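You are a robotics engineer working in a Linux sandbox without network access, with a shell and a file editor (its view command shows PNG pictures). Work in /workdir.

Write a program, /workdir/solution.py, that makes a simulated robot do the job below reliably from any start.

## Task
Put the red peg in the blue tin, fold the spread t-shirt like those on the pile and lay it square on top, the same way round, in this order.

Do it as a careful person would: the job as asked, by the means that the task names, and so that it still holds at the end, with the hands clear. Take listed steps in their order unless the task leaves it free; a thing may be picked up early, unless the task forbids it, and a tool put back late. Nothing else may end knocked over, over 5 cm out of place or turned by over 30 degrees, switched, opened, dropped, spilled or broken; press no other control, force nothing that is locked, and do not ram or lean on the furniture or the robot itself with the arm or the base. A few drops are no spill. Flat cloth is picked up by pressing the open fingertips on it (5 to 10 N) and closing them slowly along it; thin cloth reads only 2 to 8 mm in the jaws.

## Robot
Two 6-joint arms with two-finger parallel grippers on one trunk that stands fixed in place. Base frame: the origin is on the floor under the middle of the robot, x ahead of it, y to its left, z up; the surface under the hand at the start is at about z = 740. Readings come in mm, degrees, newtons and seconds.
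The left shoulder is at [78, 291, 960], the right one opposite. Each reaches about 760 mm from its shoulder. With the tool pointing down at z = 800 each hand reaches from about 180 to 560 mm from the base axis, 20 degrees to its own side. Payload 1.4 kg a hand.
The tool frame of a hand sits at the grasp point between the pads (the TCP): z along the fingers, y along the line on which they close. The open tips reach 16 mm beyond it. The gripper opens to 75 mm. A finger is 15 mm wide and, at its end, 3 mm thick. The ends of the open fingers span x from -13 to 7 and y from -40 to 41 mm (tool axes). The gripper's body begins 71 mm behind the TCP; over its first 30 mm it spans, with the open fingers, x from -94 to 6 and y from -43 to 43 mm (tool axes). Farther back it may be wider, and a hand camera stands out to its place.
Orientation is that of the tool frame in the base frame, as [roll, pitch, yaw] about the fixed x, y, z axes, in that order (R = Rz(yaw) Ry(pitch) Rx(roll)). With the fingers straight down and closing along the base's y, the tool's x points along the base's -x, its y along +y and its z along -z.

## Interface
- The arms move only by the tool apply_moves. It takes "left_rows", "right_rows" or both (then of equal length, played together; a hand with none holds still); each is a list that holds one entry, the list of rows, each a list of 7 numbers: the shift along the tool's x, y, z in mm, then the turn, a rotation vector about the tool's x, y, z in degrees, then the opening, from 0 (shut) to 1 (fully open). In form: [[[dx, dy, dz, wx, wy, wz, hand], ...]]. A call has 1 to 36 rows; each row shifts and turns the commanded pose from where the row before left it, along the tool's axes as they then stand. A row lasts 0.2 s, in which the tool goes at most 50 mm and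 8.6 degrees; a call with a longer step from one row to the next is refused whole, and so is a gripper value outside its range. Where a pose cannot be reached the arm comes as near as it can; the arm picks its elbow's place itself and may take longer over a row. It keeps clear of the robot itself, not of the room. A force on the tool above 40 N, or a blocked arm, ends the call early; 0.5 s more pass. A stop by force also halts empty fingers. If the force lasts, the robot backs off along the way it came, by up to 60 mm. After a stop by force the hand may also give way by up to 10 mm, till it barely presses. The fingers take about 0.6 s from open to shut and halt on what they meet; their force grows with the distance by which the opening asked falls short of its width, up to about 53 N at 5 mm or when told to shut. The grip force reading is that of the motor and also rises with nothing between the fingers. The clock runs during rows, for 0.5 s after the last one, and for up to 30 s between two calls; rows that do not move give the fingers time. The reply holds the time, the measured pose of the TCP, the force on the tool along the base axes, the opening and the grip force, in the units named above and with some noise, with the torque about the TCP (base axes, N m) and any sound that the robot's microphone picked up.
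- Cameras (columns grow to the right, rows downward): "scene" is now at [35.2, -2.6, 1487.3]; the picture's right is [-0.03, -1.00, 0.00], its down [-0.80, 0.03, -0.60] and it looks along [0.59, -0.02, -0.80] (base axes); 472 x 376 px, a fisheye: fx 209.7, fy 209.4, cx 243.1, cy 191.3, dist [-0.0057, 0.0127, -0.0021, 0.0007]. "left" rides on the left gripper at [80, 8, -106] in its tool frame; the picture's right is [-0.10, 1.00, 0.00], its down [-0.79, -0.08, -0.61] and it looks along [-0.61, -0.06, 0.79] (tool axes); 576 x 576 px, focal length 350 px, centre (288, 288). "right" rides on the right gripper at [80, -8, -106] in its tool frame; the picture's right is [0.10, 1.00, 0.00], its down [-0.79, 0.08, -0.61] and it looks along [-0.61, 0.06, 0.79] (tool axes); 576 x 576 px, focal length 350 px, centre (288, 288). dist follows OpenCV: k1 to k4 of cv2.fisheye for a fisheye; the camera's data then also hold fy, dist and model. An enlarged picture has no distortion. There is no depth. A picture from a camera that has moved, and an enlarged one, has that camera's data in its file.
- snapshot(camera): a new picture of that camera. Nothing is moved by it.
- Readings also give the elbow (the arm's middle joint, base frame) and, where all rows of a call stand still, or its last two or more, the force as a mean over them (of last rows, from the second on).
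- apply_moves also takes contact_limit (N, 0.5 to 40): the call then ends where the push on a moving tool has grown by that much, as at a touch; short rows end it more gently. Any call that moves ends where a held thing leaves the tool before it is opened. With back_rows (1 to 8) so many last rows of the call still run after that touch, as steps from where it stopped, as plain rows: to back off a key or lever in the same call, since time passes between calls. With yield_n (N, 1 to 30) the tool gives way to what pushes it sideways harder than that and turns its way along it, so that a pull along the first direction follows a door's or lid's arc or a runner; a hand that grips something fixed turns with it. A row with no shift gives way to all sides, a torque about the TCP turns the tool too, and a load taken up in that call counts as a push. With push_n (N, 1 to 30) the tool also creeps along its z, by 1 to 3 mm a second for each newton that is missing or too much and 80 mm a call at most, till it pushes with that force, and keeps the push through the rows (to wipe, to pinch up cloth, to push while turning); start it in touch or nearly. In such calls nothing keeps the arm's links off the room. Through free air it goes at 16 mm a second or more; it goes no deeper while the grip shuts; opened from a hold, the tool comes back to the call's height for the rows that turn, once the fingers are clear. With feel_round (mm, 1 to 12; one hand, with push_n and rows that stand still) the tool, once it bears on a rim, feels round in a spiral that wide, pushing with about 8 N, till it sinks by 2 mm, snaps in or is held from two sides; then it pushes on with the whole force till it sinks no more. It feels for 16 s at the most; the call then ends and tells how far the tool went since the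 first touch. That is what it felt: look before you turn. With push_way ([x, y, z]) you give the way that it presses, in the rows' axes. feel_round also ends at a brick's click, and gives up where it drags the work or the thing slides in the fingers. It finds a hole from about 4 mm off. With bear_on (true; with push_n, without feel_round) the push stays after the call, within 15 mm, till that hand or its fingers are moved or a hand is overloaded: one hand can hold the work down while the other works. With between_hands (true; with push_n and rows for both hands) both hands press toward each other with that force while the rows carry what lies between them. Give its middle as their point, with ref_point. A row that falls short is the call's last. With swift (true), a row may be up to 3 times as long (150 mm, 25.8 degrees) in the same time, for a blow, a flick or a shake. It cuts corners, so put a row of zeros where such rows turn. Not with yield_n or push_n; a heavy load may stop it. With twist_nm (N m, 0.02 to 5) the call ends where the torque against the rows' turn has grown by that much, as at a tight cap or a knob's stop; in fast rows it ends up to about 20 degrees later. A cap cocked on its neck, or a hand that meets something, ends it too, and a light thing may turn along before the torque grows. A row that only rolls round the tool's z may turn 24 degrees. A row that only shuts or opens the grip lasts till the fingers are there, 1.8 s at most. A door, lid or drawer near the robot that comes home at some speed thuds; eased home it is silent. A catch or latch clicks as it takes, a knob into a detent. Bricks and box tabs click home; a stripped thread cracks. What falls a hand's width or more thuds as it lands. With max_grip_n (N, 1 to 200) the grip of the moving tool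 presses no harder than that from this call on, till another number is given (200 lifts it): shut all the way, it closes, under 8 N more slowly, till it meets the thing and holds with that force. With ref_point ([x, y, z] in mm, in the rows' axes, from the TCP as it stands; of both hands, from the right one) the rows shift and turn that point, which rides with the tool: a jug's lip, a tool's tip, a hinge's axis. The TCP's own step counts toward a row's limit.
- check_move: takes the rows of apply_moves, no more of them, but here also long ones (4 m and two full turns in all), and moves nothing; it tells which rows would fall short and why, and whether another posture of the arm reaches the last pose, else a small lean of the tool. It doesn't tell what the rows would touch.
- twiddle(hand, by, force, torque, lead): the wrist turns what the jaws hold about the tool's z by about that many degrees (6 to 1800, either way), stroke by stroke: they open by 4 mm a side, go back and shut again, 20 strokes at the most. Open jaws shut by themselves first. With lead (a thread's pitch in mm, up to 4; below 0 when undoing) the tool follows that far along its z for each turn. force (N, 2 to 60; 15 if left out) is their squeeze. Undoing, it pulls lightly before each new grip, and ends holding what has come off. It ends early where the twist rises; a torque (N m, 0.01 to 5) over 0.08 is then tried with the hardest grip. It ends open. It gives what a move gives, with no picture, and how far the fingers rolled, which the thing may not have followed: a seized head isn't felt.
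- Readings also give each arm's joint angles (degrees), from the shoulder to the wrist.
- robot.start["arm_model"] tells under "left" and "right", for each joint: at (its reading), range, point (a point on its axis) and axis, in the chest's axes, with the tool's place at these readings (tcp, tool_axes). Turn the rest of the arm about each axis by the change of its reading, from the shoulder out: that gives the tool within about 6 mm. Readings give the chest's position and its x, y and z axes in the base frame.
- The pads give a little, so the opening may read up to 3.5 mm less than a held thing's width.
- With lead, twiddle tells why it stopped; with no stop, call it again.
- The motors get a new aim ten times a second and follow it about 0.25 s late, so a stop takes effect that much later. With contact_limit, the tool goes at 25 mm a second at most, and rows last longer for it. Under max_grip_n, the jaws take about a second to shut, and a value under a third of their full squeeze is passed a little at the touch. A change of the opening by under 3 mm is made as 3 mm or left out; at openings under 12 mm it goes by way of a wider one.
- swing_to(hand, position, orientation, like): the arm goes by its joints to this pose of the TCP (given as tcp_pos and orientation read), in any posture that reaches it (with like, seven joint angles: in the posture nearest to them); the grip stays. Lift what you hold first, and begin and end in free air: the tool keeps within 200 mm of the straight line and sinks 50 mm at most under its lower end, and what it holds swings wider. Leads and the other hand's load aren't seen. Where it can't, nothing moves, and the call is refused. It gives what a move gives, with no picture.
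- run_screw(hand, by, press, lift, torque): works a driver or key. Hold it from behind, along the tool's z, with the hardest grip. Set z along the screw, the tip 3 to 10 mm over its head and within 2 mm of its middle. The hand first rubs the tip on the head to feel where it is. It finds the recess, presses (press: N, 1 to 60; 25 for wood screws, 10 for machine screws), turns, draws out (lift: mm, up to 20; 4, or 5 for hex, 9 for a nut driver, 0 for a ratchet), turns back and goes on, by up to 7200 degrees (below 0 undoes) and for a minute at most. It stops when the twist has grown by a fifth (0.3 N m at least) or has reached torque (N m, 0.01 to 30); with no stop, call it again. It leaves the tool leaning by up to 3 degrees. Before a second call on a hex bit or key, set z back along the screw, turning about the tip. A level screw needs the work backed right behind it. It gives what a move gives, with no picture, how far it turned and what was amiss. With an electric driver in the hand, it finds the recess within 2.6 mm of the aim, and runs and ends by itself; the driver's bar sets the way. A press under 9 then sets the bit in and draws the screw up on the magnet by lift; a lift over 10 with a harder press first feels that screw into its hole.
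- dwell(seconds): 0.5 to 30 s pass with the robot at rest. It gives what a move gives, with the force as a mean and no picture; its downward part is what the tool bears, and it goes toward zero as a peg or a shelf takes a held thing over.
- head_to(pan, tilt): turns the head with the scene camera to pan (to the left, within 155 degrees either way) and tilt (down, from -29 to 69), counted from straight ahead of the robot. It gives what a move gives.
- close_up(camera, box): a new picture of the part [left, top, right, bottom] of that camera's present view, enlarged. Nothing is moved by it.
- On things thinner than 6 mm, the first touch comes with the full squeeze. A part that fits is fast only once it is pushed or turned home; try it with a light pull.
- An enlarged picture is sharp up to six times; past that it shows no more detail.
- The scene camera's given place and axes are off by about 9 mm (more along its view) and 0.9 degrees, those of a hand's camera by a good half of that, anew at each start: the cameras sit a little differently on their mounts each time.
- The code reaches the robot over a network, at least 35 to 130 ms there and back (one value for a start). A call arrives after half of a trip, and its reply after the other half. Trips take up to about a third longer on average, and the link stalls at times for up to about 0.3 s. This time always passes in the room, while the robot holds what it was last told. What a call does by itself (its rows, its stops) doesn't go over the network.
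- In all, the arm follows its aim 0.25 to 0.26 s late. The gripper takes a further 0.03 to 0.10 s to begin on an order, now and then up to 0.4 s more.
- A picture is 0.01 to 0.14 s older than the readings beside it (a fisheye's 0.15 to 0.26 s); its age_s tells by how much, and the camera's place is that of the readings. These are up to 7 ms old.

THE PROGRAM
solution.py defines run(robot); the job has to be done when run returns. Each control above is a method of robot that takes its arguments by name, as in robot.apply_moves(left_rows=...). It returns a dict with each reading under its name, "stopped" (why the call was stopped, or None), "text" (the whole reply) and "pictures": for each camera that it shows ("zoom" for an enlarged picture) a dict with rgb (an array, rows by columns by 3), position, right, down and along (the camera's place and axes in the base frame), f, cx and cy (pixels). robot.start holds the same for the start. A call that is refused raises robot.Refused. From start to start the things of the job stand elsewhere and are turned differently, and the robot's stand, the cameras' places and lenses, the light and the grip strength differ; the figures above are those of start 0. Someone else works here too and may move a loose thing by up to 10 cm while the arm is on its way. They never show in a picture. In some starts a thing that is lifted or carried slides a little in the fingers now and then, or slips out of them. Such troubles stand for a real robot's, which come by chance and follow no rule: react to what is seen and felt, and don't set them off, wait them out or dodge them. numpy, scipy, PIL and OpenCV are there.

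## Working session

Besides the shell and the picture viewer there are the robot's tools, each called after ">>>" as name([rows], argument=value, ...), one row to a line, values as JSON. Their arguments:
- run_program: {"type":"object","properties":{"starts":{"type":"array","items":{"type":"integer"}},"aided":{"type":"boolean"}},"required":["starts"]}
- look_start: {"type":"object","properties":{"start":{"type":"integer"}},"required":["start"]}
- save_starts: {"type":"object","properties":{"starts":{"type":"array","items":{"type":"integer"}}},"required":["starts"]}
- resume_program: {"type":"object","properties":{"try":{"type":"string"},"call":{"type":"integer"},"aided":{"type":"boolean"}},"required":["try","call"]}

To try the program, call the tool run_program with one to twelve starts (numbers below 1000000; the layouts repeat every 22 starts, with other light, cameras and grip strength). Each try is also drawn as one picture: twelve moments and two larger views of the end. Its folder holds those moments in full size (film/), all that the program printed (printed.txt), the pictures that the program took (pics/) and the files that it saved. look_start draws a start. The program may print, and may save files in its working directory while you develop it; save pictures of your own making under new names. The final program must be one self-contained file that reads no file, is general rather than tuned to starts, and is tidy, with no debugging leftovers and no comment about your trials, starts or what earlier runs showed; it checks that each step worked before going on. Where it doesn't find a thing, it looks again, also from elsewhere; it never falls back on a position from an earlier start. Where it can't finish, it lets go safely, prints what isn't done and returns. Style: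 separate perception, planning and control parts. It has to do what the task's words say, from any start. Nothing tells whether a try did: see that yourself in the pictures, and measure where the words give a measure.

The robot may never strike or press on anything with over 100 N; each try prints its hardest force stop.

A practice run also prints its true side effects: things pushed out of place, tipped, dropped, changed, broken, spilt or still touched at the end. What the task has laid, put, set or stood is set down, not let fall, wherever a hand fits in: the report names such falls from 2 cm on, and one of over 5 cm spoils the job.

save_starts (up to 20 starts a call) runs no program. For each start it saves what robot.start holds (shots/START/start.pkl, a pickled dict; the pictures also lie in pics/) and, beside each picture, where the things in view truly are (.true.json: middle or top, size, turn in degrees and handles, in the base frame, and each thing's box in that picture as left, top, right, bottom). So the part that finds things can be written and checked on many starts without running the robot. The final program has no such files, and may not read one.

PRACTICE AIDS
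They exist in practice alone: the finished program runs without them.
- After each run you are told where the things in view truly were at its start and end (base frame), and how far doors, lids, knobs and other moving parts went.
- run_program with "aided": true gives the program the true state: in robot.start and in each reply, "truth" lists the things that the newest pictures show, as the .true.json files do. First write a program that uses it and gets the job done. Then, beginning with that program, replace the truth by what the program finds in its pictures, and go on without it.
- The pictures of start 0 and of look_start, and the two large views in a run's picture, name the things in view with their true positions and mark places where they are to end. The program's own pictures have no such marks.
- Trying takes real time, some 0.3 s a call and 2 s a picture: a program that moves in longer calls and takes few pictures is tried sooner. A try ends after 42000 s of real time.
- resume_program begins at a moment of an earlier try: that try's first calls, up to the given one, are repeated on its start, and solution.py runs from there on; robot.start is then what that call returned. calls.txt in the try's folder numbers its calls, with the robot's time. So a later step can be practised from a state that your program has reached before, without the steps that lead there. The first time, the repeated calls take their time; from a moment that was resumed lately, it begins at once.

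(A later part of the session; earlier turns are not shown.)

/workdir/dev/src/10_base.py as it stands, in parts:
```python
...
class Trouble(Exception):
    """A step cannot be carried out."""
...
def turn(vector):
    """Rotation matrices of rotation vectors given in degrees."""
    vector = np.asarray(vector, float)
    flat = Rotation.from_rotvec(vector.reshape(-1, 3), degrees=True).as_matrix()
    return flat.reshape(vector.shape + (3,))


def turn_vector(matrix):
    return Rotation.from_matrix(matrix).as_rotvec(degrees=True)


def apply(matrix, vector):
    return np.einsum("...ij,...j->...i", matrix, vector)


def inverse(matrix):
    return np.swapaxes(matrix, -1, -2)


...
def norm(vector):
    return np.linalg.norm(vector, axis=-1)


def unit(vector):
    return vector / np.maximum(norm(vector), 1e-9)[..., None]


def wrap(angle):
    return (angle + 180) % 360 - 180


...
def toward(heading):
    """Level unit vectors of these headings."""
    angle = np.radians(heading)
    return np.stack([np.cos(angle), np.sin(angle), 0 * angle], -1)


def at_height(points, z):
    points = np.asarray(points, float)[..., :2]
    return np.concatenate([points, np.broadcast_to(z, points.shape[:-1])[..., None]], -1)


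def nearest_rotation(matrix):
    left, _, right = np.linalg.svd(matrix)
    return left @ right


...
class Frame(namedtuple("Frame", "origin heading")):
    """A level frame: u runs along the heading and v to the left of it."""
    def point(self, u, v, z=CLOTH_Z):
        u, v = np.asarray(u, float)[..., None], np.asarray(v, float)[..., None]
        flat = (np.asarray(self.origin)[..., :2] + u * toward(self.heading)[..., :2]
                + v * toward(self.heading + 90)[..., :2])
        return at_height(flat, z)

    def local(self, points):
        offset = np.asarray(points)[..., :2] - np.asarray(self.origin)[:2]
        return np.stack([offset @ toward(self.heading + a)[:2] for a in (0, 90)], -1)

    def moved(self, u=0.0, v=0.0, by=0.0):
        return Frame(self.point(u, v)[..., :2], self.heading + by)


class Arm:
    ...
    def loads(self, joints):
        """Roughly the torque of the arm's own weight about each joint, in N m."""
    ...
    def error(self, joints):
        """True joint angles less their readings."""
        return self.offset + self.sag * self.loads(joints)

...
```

```bash
cd /workdir/dev/src
cat > 20_perception.py <<'E'

# ======================================================================
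# Perception
# ======================================================================

def robust_fit(residuals, spread, scales):
    """Parameters that make the residuals small, whatever their outliers.

    Each parameter is held near zero by its spread; a residual counts as an
    outlier beyond the scale, which is stepped through from coarse to fine.
    """
    spread = np.asarray(spread, float)
    x, steps = np.zeros(len(spread)), np.eye(len(spread))
    for scale in scales:
        misfit = residuals(x * spread)
        slope = np.stack([residuals((x + 0.01 * s) * spread) - misfit for s in steps], 1) / 0.01
        weight = 0.25 / (scale ** 2 + misfit ** 2)
        x -= np.linalg.solve(slope.T @ (slope * weight[:, None]) + steps,
                             slope.T @ (weight * misfit) + x)
    return x * spread


def meet_level(origin, rays, z):
    """Where rays from an origin meet the level z."""
    return origin + rays * ((z - origin[..., 2]) / np.minimum(rays[..., 2], -0.02))[..., None]


def grown(mask, size):
    return cv2.dilate(mask.astype(np.uint8), np.ones((size, size))) > 0


def shrunk(mask, size):
    return cv2.erode(mask.astype(np.uint8), np.ones((size, size))) > 0


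def blobs(mask):
    """The borders of a mask's patches, in pixels, largest first."""
    found = cv2.findContours(mask.astype(np.uint8), cv2.RETR_EXTERNAL, cv2.CHAIN_APPROX_NONE)[0]
    found = sorted(found, key=cv2.contourArea, reverse=True)
    return [border[:, 0] + 0.5 for border in found if len(border) > 12]


def area_of(polygon):
    return cv2.contourArea(np.float32(polygon[:, :2]))


def centroid_of(polygon):
    moments = cv2.moments(np.float32(polygon[:, :2]))
    return np.array([moments["m10"], moments["m01"]]) / moments["m00"]


class View:
    """An undistorted picture, sorted into colours, with its camera's place and axes."""

    def __init__(self, picture):
        self.origin = np.array(picture["position"], float)
        self.axes = nearest_rotation(np.c_[picture["right"], picture["down"], picture["along"]])
        self.focal, self.centre = picture["f"], np.array([picture["cx"], picture["cy"]])
        r, g, b = cv2.split(cv2.GaussianBlur(np.float32(picture["rgb"]), (0, 0), 1.0))
        self.brightness = g
        yellow_from = np.minimum(0.15 * (g + b + 20), 0.6 * (255 - b) + 4)
        self.cloth = (g - b > yellow_from) & (g > 0.5 * r) & (r > 35)
        self.table = (b - g > 0.02 * (g + b + 20)) & (r > 1.15 * g) & (b > 0.6 * r) & (r > 25)
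        self.red = (r > 1.9 * g) & (r > 1.6 * b) & (r > 50) & (b > 0.55 * g)
        self.blue = (b > 1.25 * r) & (b > 1.1 * g) & (b > 20)

    def rays(self, pixels):
        """Directions in the camera's own axes."""
        return at_height((pixels - self.centre) / self.focal, 1.0)

    def on_level(self, pixels, z):
        return meet_level(self.origin, self.rays(pixels) @ self.axes.T, z)

    def pixels(self, points):
        own = (points - self.origin) @ self.axes
        return self.centre + self.focal * own[..., :2] / np.maximum(own[..., 2:], 1.0)

    def covered_by(self, points):
        """Mask of the convex hull of these points."""
        mask = np.zeros(self.cloth.shape, np.uint8)
        hull = cv2.convexHull(np.int32(np.clip(self.pixels(points), -5000, 5000)))
        return cv2.fillConvexPoly(mask, hull, 1) > 0

    def cloth_edge(self, count=400):
        """Pixels where cloth borders on the bare table."""
        edge = self.cloth & ~shrunk(self.cloth, 3) & grown(shrunk(self.table, 3), 9)
        rows, columns = np.nonzero(edge & grown(shrunk(self.cloth, 7), 11))
        keep = np.linspace(0, len(rows) - 1, min(count, len(rows))).astype(int)
        return np.c_[columns[keep], rows[keep]] + 0.5


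def fisheye_pixels(picture, points):
    own = (points - picture["position"]) @ np.c_[picture["right"], picture["down"], picture["along"]]
    angle = np.arctan2(norm(own[:, :2]), own[:, 2])
    angle *= 1 + sum(k * angle ** (2 * i + 2) for i, k in enumerate(picture["dist"]))
    return unit(own[:, :2]) * angle[:, None] * picture["f"] + [picture["cx"], picture["cy"]]


class Outline:
    """A closed curve in a plane that tells how far points lie outside it."""

    def __init__(self, points):
        self.points = points[:, :2]
        tangent = np.roll(self.points, -2, 0) - np.roll(self.points, 2, 0)
        sense = np.sign(cv2.contourArea(np.float32(self.points), True))
        self.normals = unit(tangent[:, ::-1] * [1, -1]) * sense
        self.tree = cKDTree(self.points)

    def distance(self, points):
        offset = points[..., :2]
        nearest = self.tree.query(offset)[1]
        offset = offset - self.points[nearest]
        across = dot(offset, self.normals[nearest])
        return np.where(norm(offset) > 3, np.copysign(norm(offset), across), across)


def smoothed(border):
    return gaussian_filter1d(border, 1.2, axis=0, mode="wrap")


def find_table(view):
    """The corners of the table top, as far as it is in view."""
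    patches = [b for b in blobs(shrunk(view.table, 5)) if area_of(b) > 600]
    if not patches:
        return None
    hull = cv2.convexHull(np.float32(np.concatenate(patches)))[:, 0]
    return view.on_level(hull, TABLE_Z)


def cloth_borders(view, table):
    """Borders of the patches of cloth on the table, in pixels, largest first."""
    around = np.r_[table, table + 25 * UP, table - [25, 0, 0]]
    return blobs(grown(shrunk(view.cloth & view.covered_by(around), 3), 3))


class Shirt:
    """The spread shirt's shape in its own frame: u from the hem up, v to the left."""

    def __init__(self, border):
        middle = centroid_of(border)
        tree = cKDTree(border[:, :2])

        def lopsidedness(heading):
            frame = Frame(middle, heading)
            u, v = frame.local(border[::4]).T
            return np.mean(np.minimum(tree.query(frame.point(u, -v)[:, :2])[0], 30))

        heading = min(np.arange(-90, 90, 3.0), key=lopsidedness)
        heading = min(heading + np.arange(-3, 3, 0.25), key=lopsidedness)
        u, v = Frame(middle, heading).local(border).T
        frame = Frame(middle, wrap(heading + (180 if u[np.argmax(abs(v))] < 0 else 0)))
        self.frame = frame.moved(np.percentile(frame.local(border)[:, 0], 6))
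        self.outline = Outline(self.frame.local(border))
        u, v = self.outline.points.T
        self.length, self.half_span = u.max(), np.ptp(v) / 2
        self.half_width = np.median(abs(v[(u > 0.1 * self.length) & (u < 0.4 * self.length)]))
        self.lopsided = lopsidedness(heading)

    def shoulder(self, v):
        """How far up the shirt reaches, so far from its middle line."""
        near = abs(self.outline.points[:, 1] - v) < 4
        return np.mean(self.outline.points[near & (self.outline.points[:, 0] > self.length / 2), 0])

    def locate(self, edge, guess, near=None):
        """The frame in which seen edge points fit the shape, and the share that do.

        With near, only the part round that place (u, v) counts.
        """
        pivot = (self.length / 2, 0) if near is None else near
        if near is not None:
            edge = edge[norm(guess.local(edge) - near) < 130]

        def frame(x):
            return guess.moved(pivot[0] + x[0], pivot[1] + x[1], x[2]).moved(-pivot[0], -pivot[1])

        def misfit(x):
            return self.outline.distance(frame(x).local(edge))

        if len(edge) < 10:
            return guess, 0.0
        x = robust_fit(misfit, [30, 30, 8], (30, 30, 15, 15, 8, 4, 2, 2) if near is None else (8, 4, 2, 2))
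        return frame(x), np.mean(abs(misfit(x)) < 4)


Block = namedtuple("Block", "frame length width height")    # the frame lies at its middle
Tin = namedtuple("Tin", "centre radius height")


def block_corners(block, base=TABLE_Z):
    u, v, z = np.meshgrid([-0.5, 0.5], [-0.5, 0.5], [0, 1])
    return block.frame.point(u * block.length, v * block.width, base + z * block.height).reshape(-1, 3)


def tin_rims(tin):
    circle = at_height(tin.centre, 0) + tin.radius * toward(np.arange(0, 360, 7.5))
    return np.r_[at_height(circle, TABLE_Z), at_height(circle, TABLE_Z + tin.height)]


def fit_silhouette(sights, corners, spread):
    """Parameters of a convex solid whose silhouettes match the borders seen in views."""
    ways = toward(np.arange(0, 360, 7.5))[:, :2].T
    seen = []
    for view, border in sights:
        outermost = border[np.argmax(border @ ways, 0)]
        inside = np.all((outermost > 3) & (outermost < np.array(view.cloth.shape[::-1]) - 3), 1)
        size = norm(corners(np.zeros(len(spread))).mean(0) - view.origin) / view.focal
        seen.append((view, ways[:, inside], np.max(border @ ways[:, inside], 0), size))

    def misfit(x):
        points = corners(x)
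        return 3 * np.concatenate([(np.max(view.pixels(points) @ way, 0) - reach) * size
                                   for view, way, reach, size in seen])

    return robust_fit(misfit, spread, (60, 30, 15, 10, 6, 4, 4, 4))


def fit_block(sights, guess, size_spread, base=TABLE_Z):
    def block(x):
        return Block(guess.frame.moved(*x[:3]), *(np.array(guess[1:]) + x[3:]))

    return block(fit_silhouette(sights, lambda x: block_corners(block(x), base),
                                [20, 20, 15, *size_spread]))


def rough_block(points, height):
    """The smallest box round points on a level, its length the longer side."""
    middle, (length, width), heading = cv2.minAreaRect(np.float32(points[:, :2]))
    if width > length:
        length, width, heading = width, length, heading + 90
    return Block(Frame(np.array(middle), (heading + 90) % 180 - 90), length, width, height)


def find_peg(view, allowed, base=TABLE_Z):
    """The red peg, lying at this height within the mask allowed."""
    for border in blobs(shrunk(grown(view.red & allowed, 5), 5)):
        peg = rough_block(view.on_level(border, base + 8), 16.0)
        if 45 < peg.length < 110 and 8 < peg.width < 45:
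            return fit_block([(view, border)], peg._replace(width=18.0), [8, 3, 1], base)
    return None


def find_tin(view, allowed, known=None):
    """The blue tin within the mask allowed; a known one lends its size."""
    parts = [b for b in blobs(grown(shrunk(view.blue & allowed, 3), 3))
             if area_of(view.on_level(b, TABLE_Z + 25)) > 300]
    if not parts:
        return None
    border = np.concatenate(parts)
    centre, radius = cv2.minEnclosingCircle(np.float32(view.on_level(border, TABLE_Z + 25)[:, :2]))
    if not 30 < radius < 110:
        return None
    size, spread = (known[1:], [0.5, 0.5]) if known else ((0.85 * radius, 40.0), [15, 15])

    def tin(x):
        return Tin(centre + x[:2], *(size + x[2:]))

    return tin(fit_silhouette([(view, border)], lambda x: tin_rims(tin(x)), [30, 30, *spread]))


Shot = namedtuple("Shot", "joints origin axes view")    # the camera's place in the hand's frame


def fingertip_shift(shots, gap):
    """How far the hand's camera truly sits from its given place, by where the tips show."""
    image = np.max([shot.view.brightness for shot in shots], 0)
    origin, axes, view = np.mean([s.origin for s in shots], 0), shots[0].axes, shots[0].view
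    equations, values = [np.eye(3) / 15], [np.zeros(3)]
    for side in (-1, 1):
        tip = np.array([3.0, side * (gap / 2 + 1.7), 0.0]) - origin
        own = tip @ axes
        left, top = np.int32(view.centre + view.focal * own[:2] / own[2]) - [35, 40]
        window = image[top:top + 85, left:left + 70]
        dark, light = np.percentile(window[-15:], 10), np.percentile(window[:8], 10)
        if light < 1.6 * dark:
            return np.zeros(3)
        border = blobs(window < (dark + light) / 2)[0]
        end = border[border[:, 1] < border[:, 1].min() + 1.5].mean(0) + [left, top - 1]
        ray = unit(axes @ view.rays(end))
        equations.append(np.eye(3) - np.outer(ray, ray))
        values.append(equations[-1] @ tip)
    return np.linalg.lstsq(np.concatenate(equations), np.concatenate(values), rcond=None)[0]


def calibrate(arms, shots, shifts, scene, border):
    """Make the hands' views of the shirt's edge agree with its border in the scene view.

    Sets the arms' joint errors and returns the scene camera's error (shift, turn),
    each hand camera's turn about the fingertips and the misfit left.
    """
    scene_rays = scene.rays(border) @ scene.axes.T
    given = Outline(scene.on_level(border, CLOTH_Z))
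    data = {}
    for hand in HANDS:
        rays, owners = [], []
        for i, shot in enumerate(shots[hand]):
            edge = shot.view.cloth_edge(110)
            edge = edge[abs(given.distance(shot.view.on_level(edge, CLOTH_Z))) < 55]
            rays.append(shot.view.rays(edge) @ shot.axes.T)
            owners += [i] * len(edge)
        joints = np.array([shot.joints for shot in shots[hand]])
        origins = np.array([shot.origin for shot in shots[hand]]) + shifts[hand]
        data[hand] = joints, arms[hand].loads(joints), origins, np.concatenate(rays), owners

    def unpack(x):
        for hand, own in zip(HANDS, x[6:].reshape(2, -1)):
            arms[hand].offset, arms[hand].sag = own[:6], np.r_[0, own[6:10], 0]
            yield hand, turn(own[10:])

    def misfit(x):
        outline = Outline(meet_level(scene.origin + x[:3], scene_rays @ turn(x[3:6]).T, CLOTH_Z))
        parts = []
        for hand, mount in unpack(x):
            arm, (joints, loads, origins, rays, owners) = arms[hand], data[hand]
            pose = arm.pose(joints + arm.offset + arm.sag * loads)
            eye = (pose.tip + apply(pose.axes @ mount, origins))[owners]
            points = meet_level(eye, apply((pose.axes @ mount)[owners], rays), CLOTH_Z)
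            blur = 0.5 + norm(points - eye) ** 2 / (eye[:, 2] - CLOTH_Z) / 600
            parts.append(outline.distance(points) / blur)
        return np.concatenate(parts)

    per_hand = [1, 1, 1, 2.5, 2.5, 2.5] + [0.12, 0.15, 0.8, 0.8] + [0.4] * 3
    x = robust_fit(misfit, [6] * 3 + [0.6] * 3 + per_hand * 2, (20, 20, 10, 10, 5, 5, 3, 2, 2, 2))
    return x[:6], dict(unpack(x)), np.median(abs(misfit(x)))

E
cat > 40_control.py <<'E'

# ======================================================================
# Control
# ======================================================================

class Rig:
    """Moves the hands along paths of true poses, making up for the joints' errors."""

    # How far a joint trails its command: so many degrees, and more for each N m of load.
    DRAG = np.array([0.2, 0.1, 0.1, 0.7, 0.35, 1.4])
    DRAG_PER_LOAD = np.array([0.0, 0.12, 0.12, 0.6, 0.0, 0.0])

    def __init__(self, robot):
        self.robot, self.reading = robot, robot.start
        self.arms = {hand: Arm(robot.start, hand) for hand in HANDS}
        self.aim = {hand: self.joints(hand) for hand in HANDS}      # true joint angles
        self.command = {hand: self.arms[hand].pose(self.aim[hand]) for hand in HANDS}
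        self.sense = {hand: np.zeros(6) for hand in HANDS}          # of each joint's last motion
        self.opening = {hand: min(self.gap(hand), FULL_OPENING) for hand in HANDS}

    def call(self, name, **arguments):
        reply = getattr(self.robot, name)(**arguments)
        if "left_tcp_pos" in reply:
            self.reading = reply
        return reply

    def joints(self, hand):
        return np.array(self.reading[hand + "_joint angles"], float)[Arm.USED]

    def true_joints(self, hand):
        return self.joints(hand) + self.arms[hand].error(self.joints(hand))

    def pose(self, hand):
        return self.arms[hand].pose(self.true_joints(hand))

    def aimed(self, hand):
        return self.arms[hand].pose(self.aim[hand])

    def gap(self, hand):
        return self.reading[hand + "_finger_gap"]

    def anchor(self, hand, pose=None):
        """Send a free hand to an absolute pose, after which its command is known exactly."""
        arm = self.arms[hand]
        aim = self.aim[hand] if pose is None else arm.solve(pose)[0]
        joints = aim - arm.error(aim)
        command = arm.pose(joints)
        self.call("swing_to", hand=hand, like=np.insert(joints, 2, 0).tolist(),
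                  position=(command.tip - command.axes @ FINGERTIPS).tolist(),
                  orientation=Rotation.from_matrix(command.axes).as_euler("xyz", degrees=True).tolist())
        self.sense[hand] = np.clip((joints - self.joints(hand)) / self.drag(hand, aim), -1, 1)
        self.aim[hand], self.command[hand] = aim, command

    def drag(self, hand, joints):
        return self.DRAG + self.DRAG_PER_LOAD * abs(self.arms[hand].loads(joints))

    def commands(self, hand, aims):
        """The joint commands that bring an arm to these true angles, one after the other."""
        arm, sense, senses = self.arms[hand], self.sense[hand], []
        for step in np.diff(aims, axis=0, prepend=self.aim[hand][None]):
            sense = np.clip(sense + step / 0.25, -1, 1)
            senses.append(sense)
        joints = aims - arm.error(aims) + np.array(senses) * self.drag(hand, aims)
        return np.clip(joints, arm.limits[:, 0], arm.limits[:, 1]), sense

    def rows(self, aims, openings):
        """Rows for joint paths of equal length, split where a step would be too long."""
        paths, senses, pieces = {}, {}, 1
        for hand, path in aims.items():
            joints, senses[hand] = self.commands(hand, path)
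            joints = np.r_[[self.arms[hand].solve(self.command[hand])[0]], joints]
            pose = self.arms[hand].pose(joints)
            shift = norm(np.diff(pose.tip, axis=0))
            twist = norm(turn_vector(inverse(pose.axes[:-1]) @ pose.axes[1:]))
            pieces = np.maximum(pieces, np.ceil(np.maximum(shift / 45, twist / 8.2))).astype(int)
            paths[hand] = np.c_[joints, np.r_[self.opening[hand], openings[hand]]]
        marks = np.concatenate([i + np.arange(1, n + 1) / n for i, n in enumerate(pieces)])
        rows, ends = {}, {}
        for hand, path in paths.items():
            path = np.stack([np.interp(marks, np.arange(len(path)), c) for c in path.T], 1)
            pose, last = self.arms[hand].pose(path[:, :6]), self.command[hand]
            axes = np.r_[[last.axes], pose.axes]
            centres = np.r_[[last.tip], pose.tip] - axes @ FINGERTIPS
            back = inverse(axes[:-1])
            rows[hand] = np.c_[apply(back, np.diff(centres, axis=0)), turn_vector(back @ axes[1:]),
                               np.clip(path[:, 6] / FULL_OPENING, 0, 1)]
            ends[hand] = Pose(pose.tip[-1], pose.axes[-1]), senses[hand]
        return rows, ends

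    def play(self, aims, opening=None, **options):
        """Run the arms through true joint angles, a row each; opening in mm, one or one a row."""
        count = len(next(iter(aims.values())))
        openings = {hand: np.broadcast_to(self.opening[hand] if opening is None else opening, count)
                    for hand in aims}
        rows, ends = self.rows(aims, openings)
        for first in range(0, len(next(iter(rows.values()))), 36):
            reply = self.call("apply_moves", **options, **{
                hand + "_rows": [part[first:first + 36].tolist()] for hand, part in rows.items()})
            if reply["stopped"] or "out of reach" in reply["text"]:
                for hand in aims:
                    self.aim[hand] = self.true_joints(hand)
                    self.command[hand] = self.arms[hand].pose(self.joints(hand))
                raise Trouble("a move ended early: " + (reply["stopped"] or reply["text"].splitlines()[-1]))
        for hand in aims:
            self.command[hand], self.sense[hand] = ends[hand]
            self.aim[hand], self.opening[hand] = aims[hand][-1], openings[hand][-1]

    def solve(self, paths):
        aims = {}
        for hand, path in paths.items():
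            aims[hand], margin = self.arms[hand].solve(path)
            if np.min(margin) < -1:
                raise Trouble(f"the {hand} hand cannot reach where it should go")
        return aims

    def follow(self, paths, opening=None, **options):
        self.play(self.solve(paths), opening, **options)

    def shift(self, offsets, rows, opening=None, **options):
        """Move hands straight by these offsets in so many rows."""
        shares = np.arange(1, rows + 1)[:, None] / rows
        poses = {hand: self.aimed(hand) for hand in offsets}
        self.follow({hand: Pose(pose.tip + shares * offsets[hand], np.stack([pose.axes] * rows))
                     for hand, pose in poses.items()}, opening, **options)

    def travel(self, goals, opening=None):
        """Move hands through free air, never lower than the start or the goal."""
        ends = self.solve(goals)
        rows = max(2, *(int(np.ceil(abs(end - self.aim[hand]).max() / 6)) for hand, end in ends.items()))
        shares = np.arange(1, rows + 1)[:, None] / rows
        aims = {}
        for hand, end in ends.items():
            path = self.arms[hand].pose(self.aim[hand] + shares * (end - self.aim[hand]))
            floor = min(self.aimed(hand).tip[2], goals[hand].tip[2])
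            aims[hand] = self.arms[hand].solve(path._replace(
                tip=at_height(path.tip, np.maximum(path.tip[:, 2], floor))))[0]
        self.play(aims, opening)

    def settle(self, hands, tolerance=2.0):
        """Nudge free hands until their fingertips are over the places aimed at."""
        goals = {hand: self.aim[hand] for hand in hands}
        nudges = {hand: np.zeros(6) for hand in hands}
        for _ in range(3):
            off = [hand for hand in hands
                   if norm((self.pose(hand).tip - self.arms[hand].pose(goals[hand]).tip)[:2]) > tolerance]
            if not off:
                break
            for hand in off:
                nudges[hand] += 0.8 * (goals[hand] - self.true_joints(hand))
            self.play({hand: (goals[hand] + nudges[hand])[None] for hand in off})


class Eyes:
    """Takes pictures and places their cameras where the calibration found them."""

    def __init__(self, rig):
        self.rig = rig
        self.scene_error = np.zeros(6)
        self.shifts = {hand: np.zeros(3) for hand in HANDS}
        self.mounts = {hand: np.eye(3) for hand in HANDS}
        self.fisheye = None

    def aim_head(self, pan, tilt):
        self.rig.call("head_to", pan=pan, tilt=tilt)
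        self.fisheye = self.rig.call("snapshot", camera="scene")["pictures"]["scene"]

    def scene(self, points, margin=8):
        """An enlarged view of the part of the scene that holds these points."""
        pixels = fisheye_pixels(self.fisheye, points)
        middle, half = (pixels.max(0) + pixels.min(0)) / 2, np.ptp(pixels, axis=0).max() / 2 + margin
        size = np.array(self.fisheye["rgb"].shape[1::-1])
        box = np.r_[np.clip(middle - max(half, 30), 0, size), np.clip(middle + max(half, 30), 0, size)]
        view = View(self.rig.call("close_up", camera="scene", box=box.astype(int).tolist())["pictures"]["zoom"])
        return self.corrected(view)

    def corrected(self, view):
        view.origin = view.origin + self.scene_error[:3]
        view.axes = turn(self.scene_error[3:]) @ view.axes
        return view

    def shot(self, hand):
        """A hand's picture with its camera as given."""
        view = View(self.rig.call("snapshot", camera=hand)["pictures"][hand])
        joints = self.rig.joints(hand)
        read = self.rig.arms[hand].pose(joints)
        return Shot(joints, (view.origin - read.tip) @ read.axes, read.axes.T @ view.axes, view)

    def hand(self, hand):
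        shot, pose = self.shot(hand), self.rig.pose(hand)
        axes = pose.axes @ self.mounts[hand]
        shot.view.origin = pose.tip + axes @ (shot.origin + self.shifts[hand])
        shot.view.axes = axes @ shot.axes
        return shot.view

E
cat > /tmp/a.py <<'E'
import pickle,time,cv2
for f in ('10_base','20_perception'): exec(open(f'/workdir/dev/src/{f}.py').read())
np.set_printoptions(precision=1,suppress=True,linewidth=170)
for s in (1,2,3,4):
    D=pickle.load(open(f'/workdir/runs/006_start{s}/cal.pkl','rb'));arms={h:Arm(D['start'],h) for h in HANDS}
    wide=View(D['scene'][0]);table=find_table(wide);sc=View(D['scene'][2]);border=smoothed(cloth_borders(sc,table)[0])
    shots={h:[] for h in HANDS}
    for w in D['views']:
        v=View(w['pic']);q=np.array(w['q'])[Arm.USED];r=arms[w['h']].pose(q)
        shots[w['h']].append(Shot(q,(v.origin-r.tip)@r.axes,r.axes.T@v.axes,v))
    sh={h:fingertip_shift(shots[h],45) for h in HANDS};t=time.time()
    e,m,res=calibrate(arms,shots,sh,sc,border)
    print(s,sh,'scene',e,'res %.2f'%res,'t %.1f'%(time.time()-t))
    for h in HANDS: print('  ',arms[h].offset,arms[h].sag*10,turn_vector(m[h]))
    for v in (sc,wide): v.origin=v.origin+e[:3];v.axes=turn(e[3:])@v.axes
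    S=Shirt(sc.on_level(border,CLOTH_Z));oc=np.array(D['truth']['own_corners'])
    print('  shirt',S.frame,S.length,S.half_span,S.half_width,S.lopsided,S.shoulder(-90),'truth',(oc[0]+oc[1])/2)
    table=find_table(wide);allowed=wide.covered_by(table)
    print('  ',find_tin(wide,allowed),find_peg(wide,allowed&~wide.covered_by(S.frame.point(*(S.outline.points*[1,.6]).T))))
    import json
    print('  ',[(t['name'],t['centre'],t['yaw']) for t in json.load(open(f'/workdir/shots/{s}/pics/000_scene.true.json'))['things'] if t['name'] in('red peg','blue tin')])
E
python3 /tmp/a.py
```

```text
1 {'left': array([ 1.2, -5.2, -3.8]), 'right': array([-5.3, -2.6,  3.8])} scene [-6.3 -5.1 -8.   0.1  0.6 -0.1] res 1.46 t 2.0
   [-1.   1.3  1.9  1.1 -2.7  2.8] [ 0.  -1.5  1.4  6.6 -0.   0. ] [-0.2 -0.6 -0.3]
   [ 0.4  0.8  0.3  2.5  1.2 -0.1] [ 0.  -0.3  0.2 14.3  0.   0. ] [ 0.2 -0.9  0.4]
  shirt Frame(origin=array([ 254. , -215.2]), heading=np.float64(6.0)) 443.0504559541262 256.8273127730904 165.95849080403343 1.0679748983146808 422.06888414102997 truth [ 270.5 -213.5  742. ]
   Tin(centre=array([540.9, 172.2]), radius=np.float64(50.90328017937847), height=np.float64(38.25078450186339)) Block(frame=Frame(origin=array([480.6,  74.4]), heading=np.float64(-10.766042099622902)), length=np.float64(67.01129274482592), width=np.float64(16.5750426537761), height=np.float64(15.824230955187717))
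   [('red peg', [498.0, 79.0, 748.0], -12.0), ('blue tin', [555.0, 174.0, 763.0], -98.0)]
2 {'left': array([ 2.5, -2.4, -4.4]), 'right': array([ 6.2,  0.8, -2.3])} scene [ 2.9  6.   8.7 -0.1 -0.2 -1.2] res 1.45 t 1.5
   [ 0.5  0.8  1.  -3.5 -2.3 -1.5] [ 0.  -0.4 -1.8 12.4  1.2  0. ] [ 0.3 -0.4 -0.5]
   [-1.  -1.2  0.9 -1.1 -0.4  1.9] [ 0.   0.7  0.6 10.2  2.1  0. ] [ 0.3 -0.5  0.3]
  shirt Frame(origin=array([ 270.7, -169.3]), heading=np.float64(5.0)) 442.873960766935 255.7918983048943 165.34461647633032 0.9680864197479255 423.7822140294861 truth [ 270.5 -163.5  742. ]
   Tin(centre=array([586.1, 219.9]), radius=np.float64(49.28493710306929), height=np.float64(38.49641428423699)) Block(frame=Frame(origin=array([346.3,  72.6]), heading=np.float64(-47.816380914563204)), length=np.float64(67.65850375555377), width=np.float64(15.601362225320539), height=np.float64(15.824846978745986))
   [('red peg', [343.0, 83.0, 748.0], -46.0), ('blue tin', [581.0, 235.0, 763.0], -71.0)]
3 {'left': array([ 2.8,  0.7, -0.9]), 'right': array([ 0.6, -0.5,  1.1])} scene [-12.   -1.9  11.5   0.3  -0.3   1. ] res 0.85 t 1.3
   [ 0.1  0.1  0.2  0.6  2.  -0.2] [ 0.  -0.1  0.7  5.3 -2.2  0. ] [ 0.1  0.  -0.3]
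   [ 1.3 -0.3  0.2  0.3  1.7  2.7] [ 0.   0.2 -0.2 12.1  0.2  0. ] [-0.1 -0.4 -0. ]
  shirt Frame(origin=array([ 214.8, -161.4]), heading=np.float64(6.5)) 449.7777341734199 259.04056398922194 166.42618408663074 0.6803327202200309 429.0814856448389 truth [ 220.5 -163.5  742. ]
   Tin(centre=array([463.5, 277.6]), radius=np.float64(50.611187653918286), height=np.float64(40.906938755614625)) Block(frame=Frame(origin=array([296.2, 121.9]), heading=np.float64(-53.60249120501218)), length=np.float64(68.00270767494685), width=np.float64(14.802305662025127), height=np.float64(15.812024534448602))
   [('red peg', [303.0, 119.0, 748.0], -51.0), ('blue tin', [471.0, 271.0, 763.0], -55.0)]
4 {'left': array([ 7. ,  4.4, -5.6]), 'right': array([ 0.5, -3.4, -2.4])} scene [-10.4  -2.1   7.2   0.2   0.3   0.8] res 1.42 t 1.3
   [-0.4  0.5  2.1 -0.2  0.5 -0.4] [ 0.  -1.2  0.2  9.4 -1.6  0. ] [-0.5 -0.1 -0.2]
   [ 0.8 -1.3  1.8 -1.4  0.3  1.9] [ 0.   0.3 -0.5 11.4  1.9  0. ] [ 0.3 -0.8 -0.2]
  shirt Frame(origin=array([ 315. , -210.2]), heading=np.float64(6.75)) 448.41771866314593 257.9755615201519 166.28172286964474 0.6196730004038942 427.2406825017333 truth [ 320.5 -213.5  742. ]
   Tin(centre=array([505.8, 183.9]), radius=np.float64(50.65517725466783), height=np.float64(40.35535065756484)) Block(frame=Frame(origin=array([440.3,  74.8]), heading=np.float64(-22.129131567593785)), length=np.float64(65.80017976684464), width=np.float64(15.88880067992698), height=np.float64(15.842349333027451))
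   [('red peg', [450.0, 71.0, 748.0], -23.0), ('blue tin', [514.0, 177.0, 763.0], -100.0)]
```

```bash
cd /workdir; cat > dev/cal3.py <<'E'
import pickle,time,cv2,sys
for f in ('10_base','20_perception'): exec(open(f'/workdir/dev/src/{f}.py').read())
np.set_printoptions(precision=2,suppress=True,linewidth=170)
def load(s):
    D=pickle.load(open(f'/workdir/runs/006_start{s}/cal.pkl','rb'));arms={h:Arm(D['start'],h) for h in HANDS}
    wide=View(D['scene'][0]);table=find_table(wide);sc=View(D['scene'][2]);border=smoothed(cloth_borders(sc,table)[0])
    shots={h:[] for h in HANDS};lag={h:[] for h in HANDS}
    for w in D['views']:
        v=View(w['pic']);q=np.array(w['q'])[Arm.USED];a=arms[w['h']];r=a.pose(q)
        shots[w['h']].append(Shot(q,(v.origin-r.tip)@r.axes,r.axes.T@v.axes,v))
        lag[w['h']].append(a.solve(Pose(w['cmd'][0]+w['cmd'][1]@FINGERTIPS,w['cmd'][1]))[0]-q)
    return dict(arms=arms,shots=shots,lag=lag,sc=sc,border=border,sh={h:fingertip_shift(shots[h],45) for h in HANDS},truth=np.array(D['truth']['own_corners']))
def fit(D,model,hold=None,verbose=False):
    arms,shots,scene,border=D['arms'],D['shots'],D['sc'],D['border']
    scene_rays = scene.rays(border) @ scene.axes.T; given = Outline(scene.on_level(border, CLOTH_Z)); data={}
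    for hand in HANDS:
        rays, owners = [], []
        for i, shot in enumerate(shots[hand]):
            edge = shot.view.cloth_edge(110)
            edge = edge[abs(given.distance(shot.view.on_level(edge, CLOTH_Z))) < 55]
            rays.append(shot.view.rays(edge)); owners += [i] * len(edge)
        joints = np.array([shot.joints for shot in shots[hand]])
        data[hand] = joints, arms[hand].loads(joints), np.array([s.origin for s in shots[hand]])+D['sh'][hand], np.array([s.axes for s in shots[hand]]), np.concatenate(rays), np.array(owners)
    T=dict(off=[1,1,1,2.5,2.5,2.5],mount=[.4]*3,sag=[0,.12,.15,.8,.8,0],back=[.5]*6,shift=[3]*3,gain=[.01]*6,foc=[.01],gsign=[0,0,0,.7,.4,0],base=[.5,.5],bpos=[3,3,3],cyc=[.5]*12)
    use=['off','mount']+model.split();sp=np.concatenate([T[k] for k in use]);n=len(sp);act=sp>0
    def un(o):
        f=np.zeros(n);f[act]=o;d={k:np.zeros(len(v)) for k,v in T.items()};i=0
        for k in use: d[k]=f[i:i+len(T[k])];i+=len(T[k])
        return d
    own=np.concatenate([data[h][5]+(100 if h=='right' else 0) for h in HANDS])
    def misfit(x):
        outline = Outline(meet_level(scene.origin + x[:3], scene_rays @ turn(x[3:6]).T, CLOTH_Z));parts=[]
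        for hand,o in zip(HANDS,x[6:].reshape(2,-1)):
            d=un(o);q,L,org,C,rays,ow=data[hand];a=arms[hand]
            p=a.pose(q+d['off']+d['sag']*L+d['back']*np.tanh(np.array(D['lag'][hand])/.2)+d['gain']*(q-q.mean(0))+d['gsign']*np.tanh(L/.1)+d['cyc'][:6]*np.sin(np.radians(q))+d['cyc'][6:]*np.cos(np.radians(q)))
            B=turn(np.r_[d['base'],0]);p=Pose((p.tip-a.pivots[0])@B.T+a.pivots[0]+d['bpos'],B@p.axes)
            A=p.axes@turn(d['mount']);eye=(p.tip+apply(A,org+d['shift']))[ow]
            P=meet_level(eye,apply((A@C)[ow],rays*[1,1,1+d['foc'][0]]),CLOTH_Z)
            parts.append(outline.distance(P)/(0.5 + norm(P - eye) ** 2 / (eye[:, 2] - CLOTH_Z) / 600))
        return np.concatenate(parts)
    tr=np.ones(len(own),bool) if hold is None else own%100%3!=hold
    x=robust_fit(lambda x:misfit(x)[tr],np.r_[[6]*3,[.6]*3,sp[act],sp[act]],(20,20,10,10,5,5,3,2,2,2))
    e=abs(misfit(x));per=[np.median(e[own==i]) for i in np.unique(own[tr if hold is None else ~tr]) if (own==i).sum()>30]
    if verbose:
        for o in x[6:].reshape(2,-1): print('     ',{k:v for k,v in un(o).items() if k in use[2:]})
    return per,x
if __name__=='__main__':
    DD=[load(s) for s in (1,2,3,4)]
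    for model in sys.argv[1:]:
        r=[fit(D,model,0)[0] for D in DD]
        print(model,'| held-out med',np.array([np.median(a) for a in r]),'p80',np.array([np.percentile(a,80) for a in r]),flush=True)
E
python3 dev/cal3.py "" "sag" "sag back" "sag shift" "sag back shift" "sag back gsign" "sag back gain" "sag back foc" "sag back base bpos" "sag back cyc"
```

```text
 | held-out med [2.11 2.25 1.63 2.22] p80 [4.34 3.08 2.54 4.34]
sag | held-out med [1.93 2.   1.11 2.47] p80 [3.46 2.86 2.14 3.48]
sag back | held-out med [2.91 1.85 1.05 2.62] p80 [3.82 2.5  1.46 3.69]
sag shift | held-out med [2.58 2.07 1.18 2.42] p80 [4.3  2.55 2.09 3.55]
sag back shift | held-out med [2.34 1.75 0.93 2.94] p80 [2.98 2.58 1.51 4.31]
sag back gsign | held-out med [2.84 1.97 1.1  2.76] p80 [4.08 2.68 1.62 3.65]
sag back gain | held-out med [2.46 1.84 1.04 2.46] p80 [3.78 2.46 1.53 4.6 ]
sag back foc | held-out med [2.7  1.76 0.97 2.85] p80 [3.75 2.59 1.46 3.44]
sag back base bpos | held-out med [2.68 1.52 0.94 2.19] p80 [3.89 2.3  1.32 3.4 ]
sag back cyc | held-out med [2.47 1.88 0.97 2.5 ] p80 [4.1  2.52 1.41 4.6 ]
```

```bash
cd /workdir; cat > /tmp/a.py <<'E'
import sys; sys.path.insert(0,'/workdir/dev')
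from cal3 import *
ims=[]
for s in (1,4):
    D=load(s);e,m,res=calibrate(D['arms'],D['shots'],D['sh'],D['sc'],D['border']);sc=D['sc']
    sc.origin=sc.origin+e[:3];sc.axes=turn(e[3:])@sc.axes;O=Outline(sc.on_level(D['border'],CLOTH_Z));c=centroid_of(O.points)
    im=np.full((900,900,3),255,'u1');px=lambda P:np.int32((c-P[...,:2])[...,::-1]*1.5+450)
    cv2.polylines(im,[px(O.points)],True,(0,0,0))
    for t in D['truth']: cv2.circle(im,px(t),4,(0,160,0),-1)
    for h,col in zip(HANDS,((255,0,0),(0,0,255))):
        for sh in D['shots'][h]:
            a=D['arms'][h];p=a.pose(sh.joints+a.error(sh.joints));A=p.axes@m[h];v=sh.view
            v.origin=p.tip+A@(sh.origin+D['sh'][h]);v.axes=A@sh.axes
            P=v.on_level(v.cloth_edge(110),CLOTH_Z)[:,:2];d=O.distance(P);P=P+O.normals[O.tree.query(P)[1]]*np.clip(d,-12,12)[:,None]*3
            for q in P: cv2.circle(im,px(np.clip(q,-2000,2000)),1,col,-1)
    ims.append(im)
cv2.imwrite('/workdir/view/m.png',np.hstack(ims))
E
python3 /tmp/a.py
```

```text
(no output)
```

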